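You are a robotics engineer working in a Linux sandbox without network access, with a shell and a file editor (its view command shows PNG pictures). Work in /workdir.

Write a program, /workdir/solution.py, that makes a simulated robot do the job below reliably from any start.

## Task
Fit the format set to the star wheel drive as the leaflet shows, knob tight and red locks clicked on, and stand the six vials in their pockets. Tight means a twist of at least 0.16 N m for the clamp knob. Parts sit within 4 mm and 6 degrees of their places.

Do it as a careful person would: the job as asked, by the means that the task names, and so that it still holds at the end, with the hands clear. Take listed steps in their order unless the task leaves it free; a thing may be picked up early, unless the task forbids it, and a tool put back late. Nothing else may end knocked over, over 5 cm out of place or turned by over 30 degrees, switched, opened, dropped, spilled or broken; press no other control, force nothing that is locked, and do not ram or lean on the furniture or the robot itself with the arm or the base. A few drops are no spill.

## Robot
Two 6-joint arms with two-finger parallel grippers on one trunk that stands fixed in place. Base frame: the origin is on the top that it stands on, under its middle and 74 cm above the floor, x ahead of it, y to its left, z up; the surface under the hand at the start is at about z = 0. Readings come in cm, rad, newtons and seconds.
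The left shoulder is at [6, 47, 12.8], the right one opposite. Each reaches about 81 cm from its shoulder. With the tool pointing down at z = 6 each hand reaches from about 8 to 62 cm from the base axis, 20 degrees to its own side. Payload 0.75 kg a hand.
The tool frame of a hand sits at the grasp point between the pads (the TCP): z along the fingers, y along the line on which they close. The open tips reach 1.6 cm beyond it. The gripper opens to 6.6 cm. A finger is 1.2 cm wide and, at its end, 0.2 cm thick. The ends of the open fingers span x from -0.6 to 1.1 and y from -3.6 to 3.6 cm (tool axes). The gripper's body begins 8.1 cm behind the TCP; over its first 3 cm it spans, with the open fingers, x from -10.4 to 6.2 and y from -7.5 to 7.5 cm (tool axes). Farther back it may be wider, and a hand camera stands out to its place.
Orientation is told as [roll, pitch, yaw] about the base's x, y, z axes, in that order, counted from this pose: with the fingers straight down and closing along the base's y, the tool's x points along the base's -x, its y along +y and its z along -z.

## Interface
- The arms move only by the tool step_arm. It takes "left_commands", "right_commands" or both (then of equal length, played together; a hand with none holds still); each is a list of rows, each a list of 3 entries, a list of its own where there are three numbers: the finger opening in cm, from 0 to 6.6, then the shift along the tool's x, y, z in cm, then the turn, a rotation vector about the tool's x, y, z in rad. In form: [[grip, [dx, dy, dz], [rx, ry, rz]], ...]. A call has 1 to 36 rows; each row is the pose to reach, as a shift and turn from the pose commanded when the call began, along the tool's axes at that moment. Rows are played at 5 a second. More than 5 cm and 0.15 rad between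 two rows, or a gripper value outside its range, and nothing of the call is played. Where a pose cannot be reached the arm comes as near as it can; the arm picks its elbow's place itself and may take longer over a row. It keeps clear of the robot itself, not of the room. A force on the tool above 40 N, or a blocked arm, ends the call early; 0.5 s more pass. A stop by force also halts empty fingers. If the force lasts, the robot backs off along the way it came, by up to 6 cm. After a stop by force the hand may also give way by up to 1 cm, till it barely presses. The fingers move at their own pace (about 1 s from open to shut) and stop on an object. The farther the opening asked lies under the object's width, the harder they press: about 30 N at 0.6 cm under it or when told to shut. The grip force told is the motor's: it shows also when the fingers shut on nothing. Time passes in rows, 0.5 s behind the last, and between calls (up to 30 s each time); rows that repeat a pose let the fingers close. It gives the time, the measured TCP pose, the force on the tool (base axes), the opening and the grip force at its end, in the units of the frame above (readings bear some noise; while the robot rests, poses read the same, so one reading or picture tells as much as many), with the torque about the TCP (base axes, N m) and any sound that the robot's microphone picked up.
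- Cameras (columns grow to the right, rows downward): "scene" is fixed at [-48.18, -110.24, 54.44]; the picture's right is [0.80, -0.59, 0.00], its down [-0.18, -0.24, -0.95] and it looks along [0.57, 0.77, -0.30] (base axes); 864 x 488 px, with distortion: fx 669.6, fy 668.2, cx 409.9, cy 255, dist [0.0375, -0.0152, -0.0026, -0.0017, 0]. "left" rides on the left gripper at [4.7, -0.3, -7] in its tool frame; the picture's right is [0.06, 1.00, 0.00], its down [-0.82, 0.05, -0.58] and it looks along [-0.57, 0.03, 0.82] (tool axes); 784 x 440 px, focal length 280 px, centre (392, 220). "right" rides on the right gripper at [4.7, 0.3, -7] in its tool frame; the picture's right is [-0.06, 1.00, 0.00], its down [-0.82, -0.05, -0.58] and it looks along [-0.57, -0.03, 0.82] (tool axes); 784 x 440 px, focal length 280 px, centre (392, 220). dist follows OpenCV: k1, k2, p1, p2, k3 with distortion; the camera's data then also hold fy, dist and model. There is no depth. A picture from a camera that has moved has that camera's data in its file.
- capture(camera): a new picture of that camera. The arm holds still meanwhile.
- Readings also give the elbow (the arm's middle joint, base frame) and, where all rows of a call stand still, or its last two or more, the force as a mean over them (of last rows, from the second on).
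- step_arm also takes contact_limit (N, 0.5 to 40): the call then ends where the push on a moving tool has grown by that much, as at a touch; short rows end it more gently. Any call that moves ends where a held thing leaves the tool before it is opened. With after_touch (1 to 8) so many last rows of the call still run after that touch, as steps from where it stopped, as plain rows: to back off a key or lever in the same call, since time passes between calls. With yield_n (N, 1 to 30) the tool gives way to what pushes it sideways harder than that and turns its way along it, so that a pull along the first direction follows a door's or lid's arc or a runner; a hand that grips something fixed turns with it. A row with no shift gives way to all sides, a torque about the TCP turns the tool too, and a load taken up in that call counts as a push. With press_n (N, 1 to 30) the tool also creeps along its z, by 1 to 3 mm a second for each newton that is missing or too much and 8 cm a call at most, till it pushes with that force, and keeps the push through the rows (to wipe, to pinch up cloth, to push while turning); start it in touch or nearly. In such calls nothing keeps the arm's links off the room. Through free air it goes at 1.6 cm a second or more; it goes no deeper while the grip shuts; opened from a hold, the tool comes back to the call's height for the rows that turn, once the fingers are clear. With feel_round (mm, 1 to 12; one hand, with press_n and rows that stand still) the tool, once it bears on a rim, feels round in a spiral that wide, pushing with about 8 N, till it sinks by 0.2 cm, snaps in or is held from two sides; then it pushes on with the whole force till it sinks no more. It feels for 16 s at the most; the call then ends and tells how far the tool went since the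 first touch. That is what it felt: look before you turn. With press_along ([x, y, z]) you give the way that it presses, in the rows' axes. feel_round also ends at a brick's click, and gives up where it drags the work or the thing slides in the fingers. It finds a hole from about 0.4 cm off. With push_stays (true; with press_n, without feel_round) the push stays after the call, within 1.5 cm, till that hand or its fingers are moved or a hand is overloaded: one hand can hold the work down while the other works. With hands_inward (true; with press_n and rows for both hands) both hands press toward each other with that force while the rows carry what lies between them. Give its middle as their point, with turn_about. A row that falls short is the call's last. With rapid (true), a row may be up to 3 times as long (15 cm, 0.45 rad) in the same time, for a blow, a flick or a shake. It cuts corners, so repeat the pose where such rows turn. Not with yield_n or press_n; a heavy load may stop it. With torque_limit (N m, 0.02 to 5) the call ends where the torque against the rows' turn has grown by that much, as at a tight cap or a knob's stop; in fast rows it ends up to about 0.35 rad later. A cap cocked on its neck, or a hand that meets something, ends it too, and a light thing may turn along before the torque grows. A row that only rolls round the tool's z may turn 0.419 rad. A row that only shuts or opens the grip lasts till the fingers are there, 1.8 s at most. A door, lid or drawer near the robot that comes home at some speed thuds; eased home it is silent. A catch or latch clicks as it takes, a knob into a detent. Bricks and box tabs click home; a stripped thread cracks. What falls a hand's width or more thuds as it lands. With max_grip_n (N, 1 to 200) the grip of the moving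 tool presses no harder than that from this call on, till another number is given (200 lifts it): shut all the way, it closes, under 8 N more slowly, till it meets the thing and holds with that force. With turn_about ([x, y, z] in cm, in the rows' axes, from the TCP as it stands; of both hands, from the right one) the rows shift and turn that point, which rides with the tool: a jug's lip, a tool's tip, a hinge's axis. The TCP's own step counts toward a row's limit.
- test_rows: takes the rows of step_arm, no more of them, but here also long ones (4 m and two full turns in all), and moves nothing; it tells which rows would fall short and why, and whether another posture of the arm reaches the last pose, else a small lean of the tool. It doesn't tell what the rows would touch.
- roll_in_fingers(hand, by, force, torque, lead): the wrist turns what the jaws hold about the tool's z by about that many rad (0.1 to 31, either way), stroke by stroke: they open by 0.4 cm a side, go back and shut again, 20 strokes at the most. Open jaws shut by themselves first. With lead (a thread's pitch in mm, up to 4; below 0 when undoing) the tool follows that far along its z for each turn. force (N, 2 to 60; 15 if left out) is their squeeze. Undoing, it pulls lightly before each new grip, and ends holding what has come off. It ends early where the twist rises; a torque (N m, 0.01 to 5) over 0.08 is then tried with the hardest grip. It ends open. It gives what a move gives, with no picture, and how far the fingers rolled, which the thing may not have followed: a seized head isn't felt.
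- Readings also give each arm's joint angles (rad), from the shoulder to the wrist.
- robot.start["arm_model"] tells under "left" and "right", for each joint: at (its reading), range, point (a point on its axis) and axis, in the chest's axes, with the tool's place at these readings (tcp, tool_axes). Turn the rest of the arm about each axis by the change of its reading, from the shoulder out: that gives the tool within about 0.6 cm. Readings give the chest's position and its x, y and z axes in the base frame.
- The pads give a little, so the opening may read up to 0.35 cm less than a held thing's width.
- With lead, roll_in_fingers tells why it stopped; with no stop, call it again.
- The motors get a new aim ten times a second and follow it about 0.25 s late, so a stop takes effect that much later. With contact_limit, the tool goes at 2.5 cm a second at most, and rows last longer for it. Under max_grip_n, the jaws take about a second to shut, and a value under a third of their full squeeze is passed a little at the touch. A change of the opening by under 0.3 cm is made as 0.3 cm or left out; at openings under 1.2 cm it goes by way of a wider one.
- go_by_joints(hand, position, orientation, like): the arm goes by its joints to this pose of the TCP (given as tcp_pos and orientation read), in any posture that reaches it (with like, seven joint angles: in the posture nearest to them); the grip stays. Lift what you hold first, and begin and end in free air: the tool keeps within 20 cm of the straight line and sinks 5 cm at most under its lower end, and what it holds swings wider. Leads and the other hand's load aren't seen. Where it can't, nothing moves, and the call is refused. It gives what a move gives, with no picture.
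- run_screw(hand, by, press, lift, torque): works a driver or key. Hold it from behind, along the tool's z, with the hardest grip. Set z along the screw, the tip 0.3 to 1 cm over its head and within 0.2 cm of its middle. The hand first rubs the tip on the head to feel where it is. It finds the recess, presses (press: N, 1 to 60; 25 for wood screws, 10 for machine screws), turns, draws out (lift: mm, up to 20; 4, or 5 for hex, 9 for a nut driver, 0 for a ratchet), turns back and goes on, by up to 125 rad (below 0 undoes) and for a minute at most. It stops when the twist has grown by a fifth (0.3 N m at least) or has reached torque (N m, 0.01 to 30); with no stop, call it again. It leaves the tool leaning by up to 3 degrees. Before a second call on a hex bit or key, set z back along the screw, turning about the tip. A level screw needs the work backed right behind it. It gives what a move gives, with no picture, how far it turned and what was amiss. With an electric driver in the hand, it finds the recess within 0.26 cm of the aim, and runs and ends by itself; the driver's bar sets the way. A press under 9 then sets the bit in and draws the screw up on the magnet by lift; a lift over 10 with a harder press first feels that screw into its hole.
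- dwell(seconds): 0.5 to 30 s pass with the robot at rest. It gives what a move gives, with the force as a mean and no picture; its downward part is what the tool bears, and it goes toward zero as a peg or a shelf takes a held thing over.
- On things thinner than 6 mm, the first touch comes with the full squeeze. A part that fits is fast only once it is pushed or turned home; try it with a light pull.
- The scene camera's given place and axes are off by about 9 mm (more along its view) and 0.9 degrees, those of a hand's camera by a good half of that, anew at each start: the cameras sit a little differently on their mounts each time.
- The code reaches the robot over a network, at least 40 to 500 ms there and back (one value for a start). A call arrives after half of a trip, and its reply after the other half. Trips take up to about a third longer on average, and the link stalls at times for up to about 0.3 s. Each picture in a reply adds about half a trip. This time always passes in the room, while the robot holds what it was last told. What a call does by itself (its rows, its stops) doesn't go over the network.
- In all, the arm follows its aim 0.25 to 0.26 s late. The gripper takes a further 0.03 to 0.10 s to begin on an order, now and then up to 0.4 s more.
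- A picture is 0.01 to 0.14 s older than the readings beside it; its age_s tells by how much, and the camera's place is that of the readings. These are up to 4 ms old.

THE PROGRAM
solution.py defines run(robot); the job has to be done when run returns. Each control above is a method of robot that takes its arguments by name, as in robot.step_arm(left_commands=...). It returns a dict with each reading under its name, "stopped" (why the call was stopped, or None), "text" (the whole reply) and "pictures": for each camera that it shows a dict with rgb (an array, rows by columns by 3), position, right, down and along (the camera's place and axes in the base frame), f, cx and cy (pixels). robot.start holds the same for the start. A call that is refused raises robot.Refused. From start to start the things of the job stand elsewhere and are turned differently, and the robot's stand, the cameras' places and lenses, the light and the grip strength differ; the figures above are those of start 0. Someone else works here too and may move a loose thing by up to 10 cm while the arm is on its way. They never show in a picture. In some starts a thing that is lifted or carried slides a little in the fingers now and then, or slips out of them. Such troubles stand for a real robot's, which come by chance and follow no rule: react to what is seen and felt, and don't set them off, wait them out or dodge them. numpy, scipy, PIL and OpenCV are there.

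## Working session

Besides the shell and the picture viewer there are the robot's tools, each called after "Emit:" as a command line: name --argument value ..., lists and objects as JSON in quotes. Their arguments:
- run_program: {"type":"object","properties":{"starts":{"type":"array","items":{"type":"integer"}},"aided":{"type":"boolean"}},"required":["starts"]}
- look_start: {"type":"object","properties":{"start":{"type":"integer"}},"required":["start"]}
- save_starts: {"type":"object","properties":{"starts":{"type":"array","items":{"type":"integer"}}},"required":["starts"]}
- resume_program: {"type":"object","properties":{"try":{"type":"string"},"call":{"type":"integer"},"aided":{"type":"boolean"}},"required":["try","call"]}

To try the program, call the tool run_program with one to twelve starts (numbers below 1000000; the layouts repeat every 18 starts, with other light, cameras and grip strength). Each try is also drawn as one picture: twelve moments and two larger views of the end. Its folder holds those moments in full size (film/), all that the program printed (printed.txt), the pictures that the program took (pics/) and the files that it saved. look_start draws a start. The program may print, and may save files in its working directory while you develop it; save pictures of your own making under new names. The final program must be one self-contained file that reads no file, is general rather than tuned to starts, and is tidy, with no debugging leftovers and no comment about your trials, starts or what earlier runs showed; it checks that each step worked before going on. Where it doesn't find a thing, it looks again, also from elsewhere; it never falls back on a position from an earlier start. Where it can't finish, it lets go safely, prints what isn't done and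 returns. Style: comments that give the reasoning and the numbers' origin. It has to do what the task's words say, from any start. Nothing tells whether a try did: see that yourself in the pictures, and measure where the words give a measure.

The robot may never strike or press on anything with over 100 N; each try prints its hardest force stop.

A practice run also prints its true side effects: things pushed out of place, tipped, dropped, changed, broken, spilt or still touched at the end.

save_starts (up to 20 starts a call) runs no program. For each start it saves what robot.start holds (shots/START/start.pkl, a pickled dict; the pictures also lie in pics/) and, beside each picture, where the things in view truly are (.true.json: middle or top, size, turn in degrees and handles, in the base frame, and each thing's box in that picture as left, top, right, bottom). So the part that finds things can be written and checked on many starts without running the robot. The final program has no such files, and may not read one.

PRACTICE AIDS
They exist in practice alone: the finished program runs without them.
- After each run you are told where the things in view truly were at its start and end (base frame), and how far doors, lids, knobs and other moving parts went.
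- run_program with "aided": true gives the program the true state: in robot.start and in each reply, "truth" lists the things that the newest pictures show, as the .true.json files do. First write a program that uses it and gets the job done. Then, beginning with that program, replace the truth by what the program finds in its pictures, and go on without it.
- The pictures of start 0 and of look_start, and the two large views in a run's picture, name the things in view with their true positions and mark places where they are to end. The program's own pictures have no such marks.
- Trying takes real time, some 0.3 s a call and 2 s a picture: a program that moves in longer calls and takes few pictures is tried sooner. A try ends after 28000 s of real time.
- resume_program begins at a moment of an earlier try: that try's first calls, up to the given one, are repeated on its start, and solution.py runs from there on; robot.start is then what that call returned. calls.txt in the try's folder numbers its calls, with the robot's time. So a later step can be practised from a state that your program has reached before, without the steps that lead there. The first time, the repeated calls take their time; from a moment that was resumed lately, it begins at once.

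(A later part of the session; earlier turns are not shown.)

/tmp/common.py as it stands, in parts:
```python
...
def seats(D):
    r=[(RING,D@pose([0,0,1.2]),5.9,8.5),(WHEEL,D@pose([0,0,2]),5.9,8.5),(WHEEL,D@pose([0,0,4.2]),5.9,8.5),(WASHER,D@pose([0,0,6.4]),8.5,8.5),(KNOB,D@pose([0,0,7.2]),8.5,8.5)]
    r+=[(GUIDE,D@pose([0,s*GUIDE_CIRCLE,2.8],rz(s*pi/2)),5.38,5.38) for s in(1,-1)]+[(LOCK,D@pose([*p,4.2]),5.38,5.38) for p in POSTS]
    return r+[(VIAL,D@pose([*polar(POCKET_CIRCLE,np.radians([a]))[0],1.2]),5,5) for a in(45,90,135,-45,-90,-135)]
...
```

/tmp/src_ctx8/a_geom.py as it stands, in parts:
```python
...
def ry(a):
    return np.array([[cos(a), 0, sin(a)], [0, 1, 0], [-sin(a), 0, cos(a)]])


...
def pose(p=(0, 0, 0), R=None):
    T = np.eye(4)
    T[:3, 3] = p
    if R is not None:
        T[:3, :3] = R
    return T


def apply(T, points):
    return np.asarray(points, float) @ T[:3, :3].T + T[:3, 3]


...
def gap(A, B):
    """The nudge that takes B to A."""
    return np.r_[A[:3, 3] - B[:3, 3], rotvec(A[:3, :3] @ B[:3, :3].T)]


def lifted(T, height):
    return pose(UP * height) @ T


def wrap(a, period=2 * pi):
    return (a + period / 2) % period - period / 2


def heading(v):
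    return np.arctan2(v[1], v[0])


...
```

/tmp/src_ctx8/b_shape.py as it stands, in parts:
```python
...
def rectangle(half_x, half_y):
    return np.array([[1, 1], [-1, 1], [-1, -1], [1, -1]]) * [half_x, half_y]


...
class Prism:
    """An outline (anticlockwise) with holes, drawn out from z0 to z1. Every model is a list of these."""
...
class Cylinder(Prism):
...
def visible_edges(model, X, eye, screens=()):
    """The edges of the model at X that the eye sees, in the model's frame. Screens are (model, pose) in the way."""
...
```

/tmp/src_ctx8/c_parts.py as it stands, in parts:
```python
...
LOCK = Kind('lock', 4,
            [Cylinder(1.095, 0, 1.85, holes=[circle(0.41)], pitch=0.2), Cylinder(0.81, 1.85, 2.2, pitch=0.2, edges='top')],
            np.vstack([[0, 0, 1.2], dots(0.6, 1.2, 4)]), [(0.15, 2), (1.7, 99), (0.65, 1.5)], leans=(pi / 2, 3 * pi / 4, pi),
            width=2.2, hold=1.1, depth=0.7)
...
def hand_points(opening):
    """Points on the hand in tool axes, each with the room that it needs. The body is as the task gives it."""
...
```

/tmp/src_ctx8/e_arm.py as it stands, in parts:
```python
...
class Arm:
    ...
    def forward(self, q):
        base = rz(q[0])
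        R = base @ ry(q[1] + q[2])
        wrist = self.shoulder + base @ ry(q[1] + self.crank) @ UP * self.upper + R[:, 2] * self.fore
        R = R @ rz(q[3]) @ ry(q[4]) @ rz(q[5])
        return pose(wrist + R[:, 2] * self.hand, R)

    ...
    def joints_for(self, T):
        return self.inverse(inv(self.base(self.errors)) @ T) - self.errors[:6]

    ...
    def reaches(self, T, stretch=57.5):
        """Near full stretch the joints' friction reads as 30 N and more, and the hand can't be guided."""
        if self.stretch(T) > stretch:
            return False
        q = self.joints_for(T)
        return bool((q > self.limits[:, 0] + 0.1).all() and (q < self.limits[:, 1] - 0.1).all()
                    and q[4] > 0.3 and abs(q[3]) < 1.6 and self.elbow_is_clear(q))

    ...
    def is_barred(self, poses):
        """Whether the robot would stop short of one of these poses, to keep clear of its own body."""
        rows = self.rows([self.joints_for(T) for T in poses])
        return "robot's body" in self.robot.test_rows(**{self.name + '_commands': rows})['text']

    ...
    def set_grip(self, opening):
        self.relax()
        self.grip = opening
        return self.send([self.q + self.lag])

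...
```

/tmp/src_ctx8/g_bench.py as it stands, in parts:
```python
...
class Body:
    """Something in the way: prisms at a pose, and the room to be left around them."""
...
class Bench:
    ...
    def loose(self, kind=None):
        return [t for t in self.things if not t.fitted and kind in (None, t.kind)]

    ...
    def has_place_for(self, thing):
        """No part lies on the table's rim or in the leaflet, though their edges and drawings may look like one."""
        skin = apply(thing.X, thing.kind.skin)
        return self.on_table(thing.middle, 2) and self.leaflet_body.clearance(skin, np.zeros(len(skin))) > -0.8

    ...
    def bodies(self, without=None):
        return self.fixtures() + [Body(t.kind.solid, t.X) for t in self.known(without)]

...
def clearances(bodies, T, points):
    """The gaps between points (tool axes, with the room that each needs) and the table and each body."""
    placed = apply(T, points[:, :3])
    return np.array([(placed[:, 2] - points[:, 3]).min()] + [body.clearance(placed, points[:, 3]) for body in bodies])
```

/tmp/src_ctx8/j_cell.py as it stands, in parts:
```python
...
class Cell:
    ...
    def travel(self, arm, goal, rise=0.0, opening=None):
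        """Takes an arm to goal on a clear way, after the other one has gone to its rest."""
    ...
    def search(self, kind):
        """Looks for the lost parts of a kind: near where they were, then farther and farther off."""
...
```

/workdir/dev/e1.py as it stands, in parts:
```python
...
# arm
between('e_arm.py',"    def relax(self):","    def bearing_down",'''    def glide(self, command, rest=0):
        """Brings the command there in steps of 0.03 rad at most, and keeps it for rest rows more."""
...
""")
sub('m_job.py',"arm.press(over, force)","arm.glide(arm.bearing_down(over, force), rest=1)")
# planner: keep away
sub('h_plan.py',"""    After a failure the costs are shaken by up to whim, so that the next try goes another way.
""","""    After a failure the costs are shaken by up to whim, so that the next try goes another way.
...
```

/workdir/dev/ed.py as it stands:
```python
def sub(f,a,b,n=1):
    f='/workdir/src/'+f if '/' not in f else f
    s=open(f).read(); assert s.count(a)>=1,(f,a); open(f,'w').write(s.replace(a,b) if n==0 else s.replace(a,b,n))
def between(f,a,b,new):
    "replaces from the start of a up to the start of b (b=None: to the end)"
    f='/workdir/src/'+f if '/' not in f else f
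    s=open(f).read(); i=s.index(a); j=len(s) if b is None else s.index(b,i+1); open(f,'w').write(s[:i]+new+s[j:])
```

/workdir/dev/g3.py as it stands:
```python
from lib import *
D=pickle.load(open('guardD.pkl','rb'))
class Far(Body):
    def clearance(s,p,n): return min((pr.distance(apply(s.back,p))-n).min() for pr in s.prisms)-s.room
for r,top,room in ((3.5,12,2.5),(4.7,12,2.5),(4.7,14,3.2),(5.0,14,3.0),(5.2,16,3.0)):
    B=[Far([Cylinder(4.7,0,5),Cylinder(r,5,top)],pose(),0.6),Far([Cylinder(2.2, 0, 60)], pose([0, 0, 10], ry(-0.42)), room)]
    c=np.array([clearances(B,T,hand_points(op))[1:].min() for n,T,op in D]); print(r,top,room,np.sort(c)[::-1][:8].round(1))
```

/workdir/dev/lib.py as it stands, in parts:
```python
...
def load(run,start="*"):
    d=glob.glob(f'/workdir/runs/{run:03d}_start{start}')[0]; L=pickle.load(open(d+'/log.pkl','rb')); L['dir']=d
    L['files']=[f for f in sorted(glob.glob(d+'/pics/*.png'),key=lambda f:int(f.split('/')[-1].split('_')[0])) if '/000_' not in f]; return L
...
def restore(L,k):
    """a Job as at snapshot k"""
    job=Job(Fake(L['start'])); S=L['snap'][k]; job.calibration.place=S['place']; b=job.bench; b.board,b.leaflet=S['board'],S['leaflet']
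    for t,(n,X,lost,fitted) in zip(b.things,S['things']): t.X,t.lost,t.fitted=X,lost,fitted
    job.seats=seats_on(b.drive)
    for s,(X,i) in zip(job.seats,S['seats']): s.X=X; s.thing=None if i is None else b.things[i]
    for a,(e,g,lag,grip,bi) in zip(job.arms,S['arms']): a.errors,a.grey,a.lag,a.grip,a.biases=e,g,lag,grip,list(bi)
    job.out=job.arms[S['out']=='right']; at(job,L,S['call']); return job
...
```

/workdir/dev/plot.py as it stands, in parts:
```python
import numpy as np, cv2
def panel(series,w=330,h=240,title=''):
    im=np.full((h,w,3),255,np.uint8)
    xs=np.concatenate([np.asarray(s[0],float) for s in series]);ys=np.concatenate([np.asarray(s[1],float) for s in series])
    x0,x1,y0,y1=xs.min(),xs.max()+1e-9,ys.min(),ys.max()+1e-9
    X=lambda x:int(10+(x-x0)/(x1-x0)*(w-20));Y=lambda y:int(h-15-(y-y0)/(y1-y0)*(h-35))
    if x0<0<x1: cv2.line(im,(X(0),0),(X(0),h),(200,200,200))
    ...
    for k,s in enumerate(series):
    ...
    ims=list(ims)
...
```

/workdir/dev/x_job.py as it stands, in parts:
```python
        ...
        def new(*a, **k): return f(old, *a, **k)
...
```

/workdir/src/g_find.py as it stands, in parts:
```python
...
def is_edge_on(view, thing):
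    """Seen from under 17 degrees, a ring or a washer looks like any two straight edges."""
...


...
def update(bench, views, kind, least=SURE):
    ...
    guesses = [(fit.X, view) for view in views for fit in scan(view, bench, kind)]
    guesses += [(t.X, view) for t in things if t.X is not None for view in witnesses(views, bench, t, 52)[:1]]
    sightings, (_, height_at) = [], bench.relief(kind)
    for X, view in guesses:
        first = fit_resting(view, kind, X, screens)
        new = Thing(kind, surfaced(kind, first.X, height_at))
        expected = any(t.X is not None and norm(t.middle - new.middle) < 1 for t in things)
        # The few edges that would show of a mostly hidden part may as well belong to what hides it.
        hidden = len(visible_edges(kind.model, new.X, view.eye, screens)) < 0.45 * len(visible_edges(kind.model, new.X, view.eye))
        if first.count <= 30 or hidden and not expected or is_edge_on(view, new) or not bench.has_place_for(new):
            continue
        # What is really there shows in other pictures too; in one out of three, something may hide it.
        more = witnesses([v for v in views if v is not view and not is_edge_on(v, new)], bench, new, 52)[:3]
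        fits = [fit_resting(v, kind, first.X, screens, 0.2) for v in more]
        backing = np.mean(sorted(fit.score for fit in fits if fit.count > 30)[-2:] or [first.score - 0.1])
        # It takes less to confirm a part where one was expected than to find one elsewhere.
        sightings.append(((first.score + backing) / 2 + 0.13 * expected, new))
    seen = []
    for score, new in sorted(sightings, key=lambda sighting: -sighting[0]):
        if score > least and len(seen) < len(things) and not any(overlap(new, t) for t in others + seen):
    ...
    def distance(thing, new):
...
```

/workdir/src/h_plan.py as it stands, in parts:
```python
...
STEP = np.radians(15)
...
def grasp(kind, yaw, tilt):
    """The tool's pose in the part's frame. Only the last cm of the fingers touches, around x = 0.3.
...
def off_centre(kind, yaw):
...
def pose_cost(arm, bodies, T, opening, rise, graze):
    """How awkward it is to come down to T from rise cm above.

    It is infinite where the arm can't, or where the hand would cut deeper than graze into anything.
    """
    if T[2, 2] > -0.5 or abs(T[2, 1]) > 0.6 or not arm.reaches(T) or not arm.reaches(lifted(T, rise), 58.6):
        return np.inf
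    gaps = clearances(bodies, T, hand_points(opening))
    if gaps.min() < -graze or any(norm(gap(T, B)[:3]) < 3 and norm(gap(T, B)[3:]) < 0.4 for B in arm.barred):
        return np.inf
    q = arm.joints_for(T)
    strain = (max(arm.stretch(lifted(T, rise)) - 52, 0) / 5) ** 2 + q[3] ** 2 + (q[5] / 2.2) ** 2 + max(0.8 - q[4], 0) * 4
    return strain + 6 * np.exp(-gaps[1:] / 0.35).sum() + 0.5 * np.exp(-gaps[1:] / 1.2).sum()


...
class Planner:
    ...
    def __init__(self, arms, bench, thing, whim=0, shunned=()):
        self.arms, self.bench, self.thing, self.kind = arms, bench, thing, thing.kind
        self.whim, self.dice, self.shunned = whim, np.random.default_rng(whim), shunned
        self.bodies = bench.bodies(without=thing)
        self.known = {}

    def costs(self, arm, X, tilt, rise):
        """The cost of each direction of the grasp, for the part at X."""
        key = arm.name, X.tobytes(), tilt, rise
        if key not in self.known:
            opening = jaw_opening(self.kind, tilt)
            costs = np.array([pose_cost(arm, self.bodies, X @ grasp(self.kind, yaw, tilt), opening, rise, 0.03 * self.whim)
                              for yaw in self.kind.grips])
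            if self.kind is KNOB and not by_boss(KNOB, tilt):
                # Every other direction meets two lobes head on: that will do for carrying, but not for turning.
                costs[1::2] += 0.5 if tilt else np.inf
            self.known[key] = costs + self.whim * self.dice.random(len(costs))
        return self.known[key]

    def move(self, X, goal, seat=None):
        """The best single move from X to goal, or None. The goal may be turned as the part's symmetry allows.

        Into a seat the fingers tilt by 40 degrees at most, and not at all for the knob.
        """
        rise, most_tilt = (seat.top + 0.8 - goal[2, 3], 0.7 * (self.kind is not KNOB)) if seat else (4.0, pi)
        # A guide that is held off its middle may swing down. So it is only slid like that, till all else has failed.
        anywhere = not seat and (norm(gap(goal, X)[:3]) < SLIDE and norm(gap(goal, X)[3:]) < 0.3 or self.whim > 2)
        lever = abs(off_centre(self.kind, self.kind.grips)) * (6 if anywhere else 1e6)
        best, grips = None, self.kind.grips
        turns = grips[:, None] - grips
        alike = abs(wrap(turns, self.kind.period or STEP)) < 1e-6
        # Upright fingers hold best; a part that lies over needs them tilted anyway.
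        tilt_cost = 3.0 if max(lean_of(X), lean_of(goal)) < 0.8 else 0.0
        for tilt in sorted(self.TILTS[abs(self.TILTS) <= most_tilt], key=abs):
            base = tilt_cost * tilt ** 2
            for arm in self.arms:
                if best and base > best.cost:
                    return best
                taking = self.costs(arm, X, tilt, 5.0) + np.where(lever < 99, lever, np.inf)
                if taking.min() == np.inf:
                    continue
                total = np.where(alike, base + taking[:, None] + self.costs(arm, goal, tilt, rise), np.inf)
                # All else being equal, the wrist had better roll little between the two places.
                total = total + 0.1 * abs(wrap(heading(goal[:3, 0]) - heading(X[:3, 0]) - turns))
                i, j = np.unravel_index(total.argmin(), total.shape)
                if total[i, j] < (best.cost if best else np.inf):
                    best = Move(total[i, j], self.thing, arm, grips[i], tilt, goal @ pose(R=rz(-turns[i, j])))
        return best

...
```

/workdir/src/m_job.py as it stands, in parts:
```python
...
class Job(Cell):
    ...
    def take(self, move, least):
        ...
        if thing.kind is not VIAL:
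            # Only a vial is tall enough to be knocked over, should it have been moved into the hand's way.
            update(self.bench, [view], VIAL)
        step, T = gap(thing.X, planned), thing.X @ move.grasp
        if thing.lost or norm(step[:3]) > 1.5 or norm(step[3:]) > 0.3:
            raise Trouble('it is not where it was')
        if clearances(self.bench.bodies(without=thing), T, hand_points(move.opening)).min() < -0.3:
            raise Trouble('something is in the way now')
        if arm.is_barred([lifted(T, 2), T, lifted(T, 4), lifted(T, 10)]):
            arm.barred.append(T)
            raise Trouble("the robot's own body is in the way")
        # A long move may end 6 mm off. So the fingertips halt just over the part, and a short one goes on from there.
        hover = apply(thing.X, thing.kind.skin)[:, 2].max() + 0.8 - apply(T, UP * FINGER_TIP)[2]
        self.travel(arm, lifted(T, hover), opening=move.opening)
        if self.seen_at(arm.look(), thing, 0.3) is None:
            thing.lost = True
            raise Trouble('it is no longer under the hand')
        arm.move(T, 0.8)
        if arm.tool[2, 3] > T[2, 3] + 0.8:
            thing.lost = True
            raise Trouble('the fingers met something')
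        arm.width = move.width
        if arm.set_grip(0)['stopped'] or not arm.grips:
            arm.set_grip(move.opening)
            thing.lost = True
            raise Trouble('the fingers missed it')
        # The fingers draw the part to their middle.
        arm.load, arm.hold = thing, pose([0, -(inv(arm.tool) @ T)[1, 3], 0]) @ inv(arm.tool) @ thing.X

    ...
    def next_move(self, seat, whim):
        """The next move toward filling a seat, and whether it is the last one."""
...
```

```bash
cd /workdir/dev; cat > q2.py <<'EOF'
from lib import *
import re,itertools
out,X=pickle.load(open('/workdir/runs/031_start122/map.pkl','rb'))
L=load(28,122); job=restore(L,10); arm=job.arms[1]; b=job.bench
def rowsof(t):
    m=re.search(r'short: row ([\d, ]+)\(row (\d+): ([^;]*)',t)
    if not m: return '......'+('?' if 'short' in t or 'refused' in t else ' ')
    r=[int(x) for x in m[1].replace(',',' ').split()]
    return ''.join('X' if k in r else '.' for k in range(8,14))+(' ' if 'body' in m[3] else 'j')
for (op,tilt),g in itertools.groupby(out,key=lambda o:(o[0],o[2])):
    print(op,'%3.0f'%(tilt*57.3),' '.join(rowsof(o[5])+('' if op>5 else '%4.1f,%4.1f'%(o[4][3],o[4][4])) for o in g))
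EOF
python3 q2.py
```

```text
6.6 -40 .XXXXX  ...XXX  ......  ......  XX....j ......  ......  ..XXXX  ..XXXX 
6.6 -30 .XXXXX  ...XXX  ...XXX  ......  XXXXXXj ......  ...XXX  ..XXXX  .XXXXX 
6.6 -20 XXXXXX  ...XXX  ...XXX  ......  XXXXXXj ......  ...XXX  ...XXX  .XXXXX 
6.6 -10 XXXXXX  ...XXX  ...XXX  ...XXX  XXXXXXj ...XXX  ...XXX  ...XXX  .XXXXX 
6.6  10 XXXXXX  XXXXXX  ...XXX  ...XXX  .XXXXX  XXXXXX  XXXXXX  XXXXXX  XXXXXX 
6.6  20 XXXXXX  ...XXX  ...XXX  ...XXX  ..XXXX  .XXXXX  ..XXXX  .XXXXX  .XXXXX 
6.6  30 .XXXXX  ...XXX  ...XXX  ......  ......  ......  ...XXX  ..XXXX  .XXXXX 
6.6  40 .XXXXX  ...XXX  ......  ......  .....Xj ......  ......  ..XXXX  .XXXXX 
6.6  50 ..XXXX  ...XXX  ......  ......  ......  ......  ......  ..XXXX  ..XXXX 
3.3 -40 ..XXXX -1.1, 0.8 ...XXX -1.3, 0.6 ...... -1.5, 0.4 ...... -2.0, 0.1 XX....j 2.5, 0.1 ......  1.6, 0.2 ......  1.3, 0.5 ...XXX  1.1, 0.7 ..XXXX  0.9, 0.9
3.3 -30 ...XXX -0.8, 0.7 ...XXX -0.9, 0.5 ...XXX -0.9, 0.3 ...XX. -0.6, 0.2 XXXXXXj 0.2, 0.1 ...X..  0.7, 0.3 ...XXX  0.8, 0.4 ...XXX  0.7, 0.6 ..XXXX  0.7, 0.8
3.3 -20 ...XXX -0.5, 0.7 ...XXX -0.5, 0.6 ...XXX -0.4, 0.5 ...XXX -0.2, 0.4 XXXXXXj 0.0, 0.4 ...XXX  0.2, 0.4 ...XXX  0.4, 0.5 ...XXX  0.4, 0.7 ..XXXX  0.4, 0.8
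3.3 -10 XXXXXX -0.2, 0.8 ...XXX -0.2, 0.7 ...XXX -0.2, 0.7 ...XXX -0.1, 0.7 XXXXXXj-0.0, 0.7 ...XXX  0.0, 0.7 ...XXX  0.1, 0.7 ...XXX  0.1, 0.8 ..XXXX  0.2, 0.8
3.3  10 XXXXXX -0.2, 0.8 ..XXXX -0.2, 0.7 ...XXX -0.2, 0.7 ...XXX -0.1, 0.7 .XXXXX -0.0, 0.7 XXXXXX  0.0, 0.7 XXXXXX  0.1, 0.7 XXXXXX  0.1, 0.8 X.XXXX  0.2, 0.8
3.3  20 X.XXXX -0.5, 0.7 ...XXX -0.5, 0.6 ...XXX -0.4, 0.5 ...XXX -0.2, 0.4 ..XXXX  0.0, 0.4 .XXXXX  0.2, 0.5 ..XXXX  0.4, 0.5 .XXXXX  0.4, 0.7 ..XXXX  0.4, 0.8
3.3  30 ...XXX -0.8, 0.7 ...XXX -0.8, 0.5 ...XXX -0.8, 0.4 ...XXX -0.6, 0.2 ......  0.2, 0.2 ...X..  0.7, 0.3 ...XXX  0.8, 0.4 ...XXX  0.7, 0.6 ..XXXX  0.7, 0.8
3.3  40 ..XXXX -1.1, 0.8 ...XXX -1.2, 0.6 ...... -1.5, 0.3 ...... -1.9, 0.1 .....Xj 2.4, 0.0 ......  1.6, 0.2 ......  1.3, 0.5 ..XXXX  1.1, 0.7 ..XXXX  0.9, 0.9
3.3  50 ..XXXX -1.3, 0.9 ...XXX -1.6, 0.7 ...... -2.0, 0.5 ...... -2.6, 0.4 ......  2.9, 0.3 ......  2.1, 0.4 ......  1.6, 0.6 ..XXXX  1.3, 0.8 ..XXXX  1.1, 1.0
```

```bash
cd /workdir/dev; cat > q3.py <<'EOF'
from lib import *
import re,itertools
L=load(28,122); job=restore(L,10); arm=job.arms[1]; b=job.bench
o1,_=pickle.load(open('/workdir/runs/030_start122/map.pkl','rb')); o2,_=pickle.load(open('/workdir/runs/031_start122/map.pkl','rb'))
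D=[]
for op,T,t in [(6.6,o[2],o[4][0]) for o in o1]+[(o[0],o[3],o[5]) for o in o2]:
    m=re.search(r'short: row ([\d, ]+)\(row (\d+): ([^;]*)',t)
    first=14 if not m else int(m[2])
    if m and 'body' not in m[3] or first<9: continue
    for k,h in zip(range(8,14),[10,7,4,2.6,1.5,0]):
        if k<=first: D.append((op,arm.forward(arm.joints_for(lifted(T,h))),k==first))
print(len(D),sum(d[2] for d in D))
pickle.dump(D,open('guard2.pkl','wb'))
y=np.array([d[2] for d in D])
PT=[(apply(T,hand_points(op)[:,:3]),hand_points(op)) for op,T,_ in D]
P=np.array([p for p,_ in PT]); H=np.array([h for _,h in PT])
fing=H[0][:,2]>-7
def clear(pr,X,sel):
    Q=apply(inv(X),P[:,sel].reshape(-1,3)); return (pr.distance(Q).reshape(len(P),-1)-H[:,sel,3]).min(1)
def err(c):
    ts=np.arange(-6,4,0.1); e=[((c<t)!=y).sum() for t in ts]; return min(e),ts[np.argmin(e)].round(1)
res=[]
for r in (3.5,4,4.7,5.5):
  for z0 in (0,3):
    for h in (4,5,6,7,8,10,12,16):
        for name,sel in (('f',fing),('all',fing|True)):
            res.append((*err(clear(Cylinder(r,z0,h),pose(),sel)),r,z0,h,name))
for r in sorted(res)[:10]: print(r)
for side in (4,4.5,5):
  for h in (4,5,6,7):
    print('box',side,h,err(clear(Prism(rectangle(side,side),0,h),pose(),fing|True)))
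EOF
python3 q3.py
```

```text
835 192
(np.int64(93), np.float64(-0.0), 5.5, 0, 4, 'all')
(np.int64(93), np.float64(-0.0), 5.5, 0, 4, 'f')
(np.int64(99), np.float64(-0.1), 5.5, 3, 4, 'all')
(np.int64(99), np.float64(-0.1), 5.5, 3, 4, 'f')
(np.int64(126), np.float64(1.0), 4, 0, 6, 'all')
(np.int64(126), np.float64(1.0), 4, 0, 6, 'f')
(np.int64(126), np.float64(1.0), 4, 3, 6, 'all')
(np.int64(126), np.float64(1.0), 4, 3, 6, 'f')
(np.int64(126), np.float64(2.0), 3.5, 0, 5, 'all')
(np.int64(126), np.float64(2.0), 3.5, 0, 5, 'f')
box 4 4 (np.int64(147), np.float64(0.1))
box 4 5 (np.int64(155), np.float64(0.2))
box 4 6 (np.int64(147), np.float64(0.1))
box 4 7 (np.int64(134), np.float64(-0.0))
box 4.5 4 (np.int64(139), np.float64(-0.2))
box 4.5 5 (np.int64(155), np.float64(-0.4))
box 4.5 6 (np.int64(154), np.float64(-0.6))
box 4.5 7 (np.int64(145), np.float64(-0.5))
box 5 4 (np.int64(126), np.float64(-0.2))
box 5 5 (np.int64(148), np.float64(-0.9))
box 5 6 (np.int64(157), np.float64(-0.9))
box 5 7 (np.int64(148), np.float64(-1.1))
```

```bash
cd /workdir/dev; python3 g3.py; cat > q4.py <<'EOF'
from lib import *
D=pickle.load(open('guardD.pkl','rb')); print(len(D))
class Far(Body):
    def clearance(s,p,n): return min((pr.distance(apply(s.back,p))-n).min() for pr in s.prisms)-s.room
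B=[Far([Cylinder(4.7,0,5)],pose(),0.6),Far([Cylinder(3.8,5,11)],pose(),0.6),Far([Cylinder(2.2, 0, 60)], pose([0, 0, 10], ry(-0.42)), 1.0)]
C=np.array([clearances(B,T,hand_points(6.6))[1:] for n,T,op in D]); c=C.min(1)
print(np.percentile(c,[0,10,25,50,75,90,100]).round(1))
for k in np.argsort(-c)[:10]:
    n,T,op=D[k]; to=-T[:3,3]*[1,1,0]; to/=norm(to); print(n,T[:3,3].round(1),'mast dir in tool',(T[:3,:3].T@to).round(1),C[k].round(1))
EOF
python3 q4.py
```

```text
3.5 12 2.5 [ 0.1  0.1  0.   0.  -0.6 -0.7 -0.8 -0.8]
4.7 12 2.5 [ 0.1  0.1  0.   0.  -0.6 -0.8 -1.1 -1.5]
4.7 14 3.2 [ 0.1 -0.5 -1.1 -1.3 -1.5 -1.5 -1.7 -1.8]
5.0 14 3.0 [-0.1 -0.8 -1.1 -1.3 -1.3 -1.5 -1.6 -2. ]
5.2 16 3.0 [-0.4 -1.  -1.1 -1.3 -1.6 -2.1 -2.1 -2.2]
243
[-4.4 -3.3 -2.7 -2.  -1.5 -1.1  0.4]
right [ 2.2 -7.9  4. ] mast dir in tool [-0.7  0.6  0.4] [0.4 1.4 0.4]
right [ 6.  -2.3  4. ] mast dir in tool [ 0.8 -0.1  0.5] [0.1 1.4 2.7]
left [6.1 5.5 4. ] mast dir in tool [ 0.7 -0.5  0.4] [0.1 1.4 3.4]
right [ 6.8 -5.2  4. ] mast dir in tool [0.7 0.7 0.3] [0.1 1.  1.5]
right [ 3.3 -7.8  4. ] mast dir in tool [0.7 0.7 0.3] [0.  1.  1.9]
right [-2.3 -9.6  1.5] mast dir in tool [-0.4 -0.9  0.2] [-0.1  0.6  0.9]
right [ 3.  -4.8 20. ] mast dir in tool [-0.7  0.7 -0.3] [12.8  6.9 -0.3]
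left [1.5 8.4 4. ] mast dir in tool [-0.7 -0.7  0.1] [ 0.  -0.4 -0.3]
left [5.7 2.4 1.5] mast dir in tool [0.9 0.2 0.5] [-0.3 -0.5  0.7]
right [ 6.4 -7.1 20. ] mast dir in tool [-1.  -0.1 -0.2] [13.7  8.9 -0.5]
```

```bash
cd /workdir/dev; cat > q5.py <<'EOF'
from lib import *
L=load(28,122); job=restore(L,10); arm=job.arms[1]; b=job.bench; lock=b.loose(LOCK)[0]
for name,rb in (('fat',b.robot[:2]),('mid',[Body([Cylinder(4.7,0,5),Cylinder(3.8,5,11)],pose(),0.6),Body([Cylinder(2.2,0,60)],pose([0,0,10],ry(-0.42)),2.0)])):
    b.robot[:2]=rb; bodies=b.bodies(without=lock); print(name, '   d =',*['%4d'%d for d in range(-50,51,5)])
    for tilt in (-40,-30,-20,20,30,40,50,60):
        row=[]
        for d in np.radians(np.arange(-50,51,5)):
            T=pose(lock.X[:3,3])@grasp(LOCK,heading(-lock.X[:3,3])+d+pi*(tilt<0),np.radians(tilt))
            c=pose_cost(arm,bodies,T,3.3,5,0); row.append('   r' if not (arm.reaches(T) and arm.reaches(lifted(T,5),58.6)) else '   .' if c==np.inf else '%4.0f'%c)
        print('%9d'%tilt,*row)
EOF
python3 q5.py
```

```text
fat    d =  -50  -45  -40  -35  -30  -25  -20  -15  -10   -5    0    5   10   15   20   25   30   35   40   45   50
      -40    .    .   11    9    9    r    r    r    r    r    r    r    r    r    7    7    7    8    9    .    .
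      -30    .    .    .    .    .    r    r    r    r    r    r    r    r    r    .    .    .    .    .    .    .
      -20    .    .    .    .    .    .    .    .    .    r    r    .    .    .    .    .    .    .    .    .    .
       20    .    .    .    .    .    .    .    .    .    .    .    .    .    .    .    .    .    .    .    .    .
       30    .    .    .    .    .    r    r    r    r    r    r    r    r    r    .    .    .    .    .    .    .
       40    .    .    .    .    .    r    r    r    r    r    r    r    r    r    .    .    .    .    .    .    .
       50    .    .    r    r    r    r    r    r    r    r    r    r    r    r    r    r    r    .    .    .    .
       60    r    r    r    r    r    r    r    r    r    r    r    r    r    r    r    r    r    r    .    .    .
mid    d =  -50  -45  -40  -35  -30  -25  -20  -15  -10   -5    0    5   10   15   20   25   30   35   40   45   50
      -40    .    .   10    9    8    r    r    r    r    r    r    r    r    r    7    7    7    8    9    .    .
      -30    .    .   13   10    8    r    r    r    r    r    r    r    r    r    6    6    7    8   10    .    .
      -20    .    .    .    .    .    .    .    .    .    r    r    .    .    .    .    .    .    .    .    .    .
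       20    .    .    .    .    .    .    .    .    .    .    .    .    .    .    .    .    .    .    .    .    .
       30    .    .    .    .    .    r    r    r    r    r    r    r    r    r    .    .    .    .    .    .    .
       40    .    .    .    .    .    r    r    r    r    r    r    r    r    r    9   10   12    .    .    .    .
       50    .    .    r    r    r    r    r    r    r    r    r    r    r    r    r    r    r    9   10    .    .
       60    r    r    r    r    r    r    r    r    r    r    r    r    r    r    r    r    r    r    .    .    .
```

```bash
cd /workdir/dev; python3 - <<'EOF'
from ed import *
sub('h_plan.py', "norm(gap(T, B)[3:]) < 0.4 for B in arm.barred", "norm(gap(T, B)[3:]) < 0.07 for B in arm.barred")
sub('h_plan.py', '''        self.known = {}
''', '''        self.known = {}
        # By the robot's body only a narrow fan of directions is free: after each refusal, a round part gets new ones.
        self.grips = self.kind.grips + (0 if self.kind.period else STEP / 3 * sum(len(arm.barred) for arm in arms))
''')
sub('h_plan.py', "for yaw in self.kind.grips])", "for yaw in self.grips])")
sub('h_plan.py', "lever = abs(off_centre(self.kind, self.kind.grips))", "lever = abs(off_centre(self.kind, self.grips))")
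sub('h_plan.py', "best, grips = None, self.kind.grips", "best, grips = None, self.grips")
sub('m_job.py', '''        if arm.is_barred([''', '''        arm.set_grip(move.opening)
        if arm.is_barred([''')
sub('m_job.py', "self.travel(arm, lifted(T, hover), opening=move.opening)", "self.travel(arm, lifted(T, hover))")
sub('e_arm.py', '''one of these poses, to keep clear of its own body."""''', '''one of these poses, with the fingers as they stand, to keep clear of its own body."""''')
EOF
grep -n "would stop short" ../src/e_arm.py | awk '{print length($0)}'; awk '{ if (length($0)>128) print FILENAME": "FNR": "length($0)}' ../src/*.py
cat > q6.py <<'EOF'
from lib import *
L=load(28,122); job=restore(L,10); arm=job.arms[1]; b=job.bench; lock=b.loose(LOCK)[0]
for k in range(9):
    try: m,last=job.next_move(job.seats[10],k//2*2)
    except Trouble as e: print(e); lock.lost=False; continue
    T=m.thing.X@m.grasp; z=T[:3,2]
    print(k,last,'cost %.0f'%m.cost,'tilt %.0f'%(np.arccos(-z[2])*57.3),'sign',np.sign(T[2,0]),'d %.0f'%(57.3*wrap(heading(z)-heading(-lock.X[:3,3])))); arm.barred.append(T)
EOF
python3 q6.py
```

```text
138
../src/e_arm.py: 176: 134
../src/g_find.py: 154: 130
0 True cost 15 tilt 40 sign 1.0 d 33
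1 True cost 14 tilt 40 sign 1.0 d 23
2 True cost 16 tilt 40 sign 1.0 d 28
3 True cost 21 tilt 40 sign 1.0 d -42
4 True cost 22 tilt 40 sign 1.0 d 38
5 True cost 23 tilt 40 sign 1.0 d -32
6 True cost 25 tilt 40 sign 1.0 d 48
7 True cost 20 tilt 40 sign 1.0 d -37
8 True cost 23 tilt 40 sign 1.0 d 43
```

```bash
cd /workdir/dev; python3 - <<'EOF'
from ed import *
sub('e_arm.py', '''"""Whether the robot would stop short of one of these poses, with the fingers as they stand, to keep clear of its own body."""''', '''"""Whether the robot would stop short of one of these poses for its own body, with the fingers as they stand."""''')
sub('g_find.py', '''        hidden = len(visible_edges(kind.model, new.X, view.eye, screens)) < 0.45 * len(visible_edges(kind.model, new.X, view.eye))
        if first.count <= 30 or hidden and not expected or is_edge_on(view, new) or not bench.has_place_for(new):
            continue
''', '''        shown, whole = (len(visible_edges(kind.model, new.X, view.eye, s)) for s in (screens, ()))
        if first.count <= 30 or shown < 0.45 * whole and not expected or is_edge_on(view, new) or not bench.has_place_for(new):
            continue
''')
EOF
awk '{ if (length($0)>128) print FILENAME": "FNR": "length($0)}' ../src/*.py; ./build.sh x_job.py
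```

```text
(no output)
```

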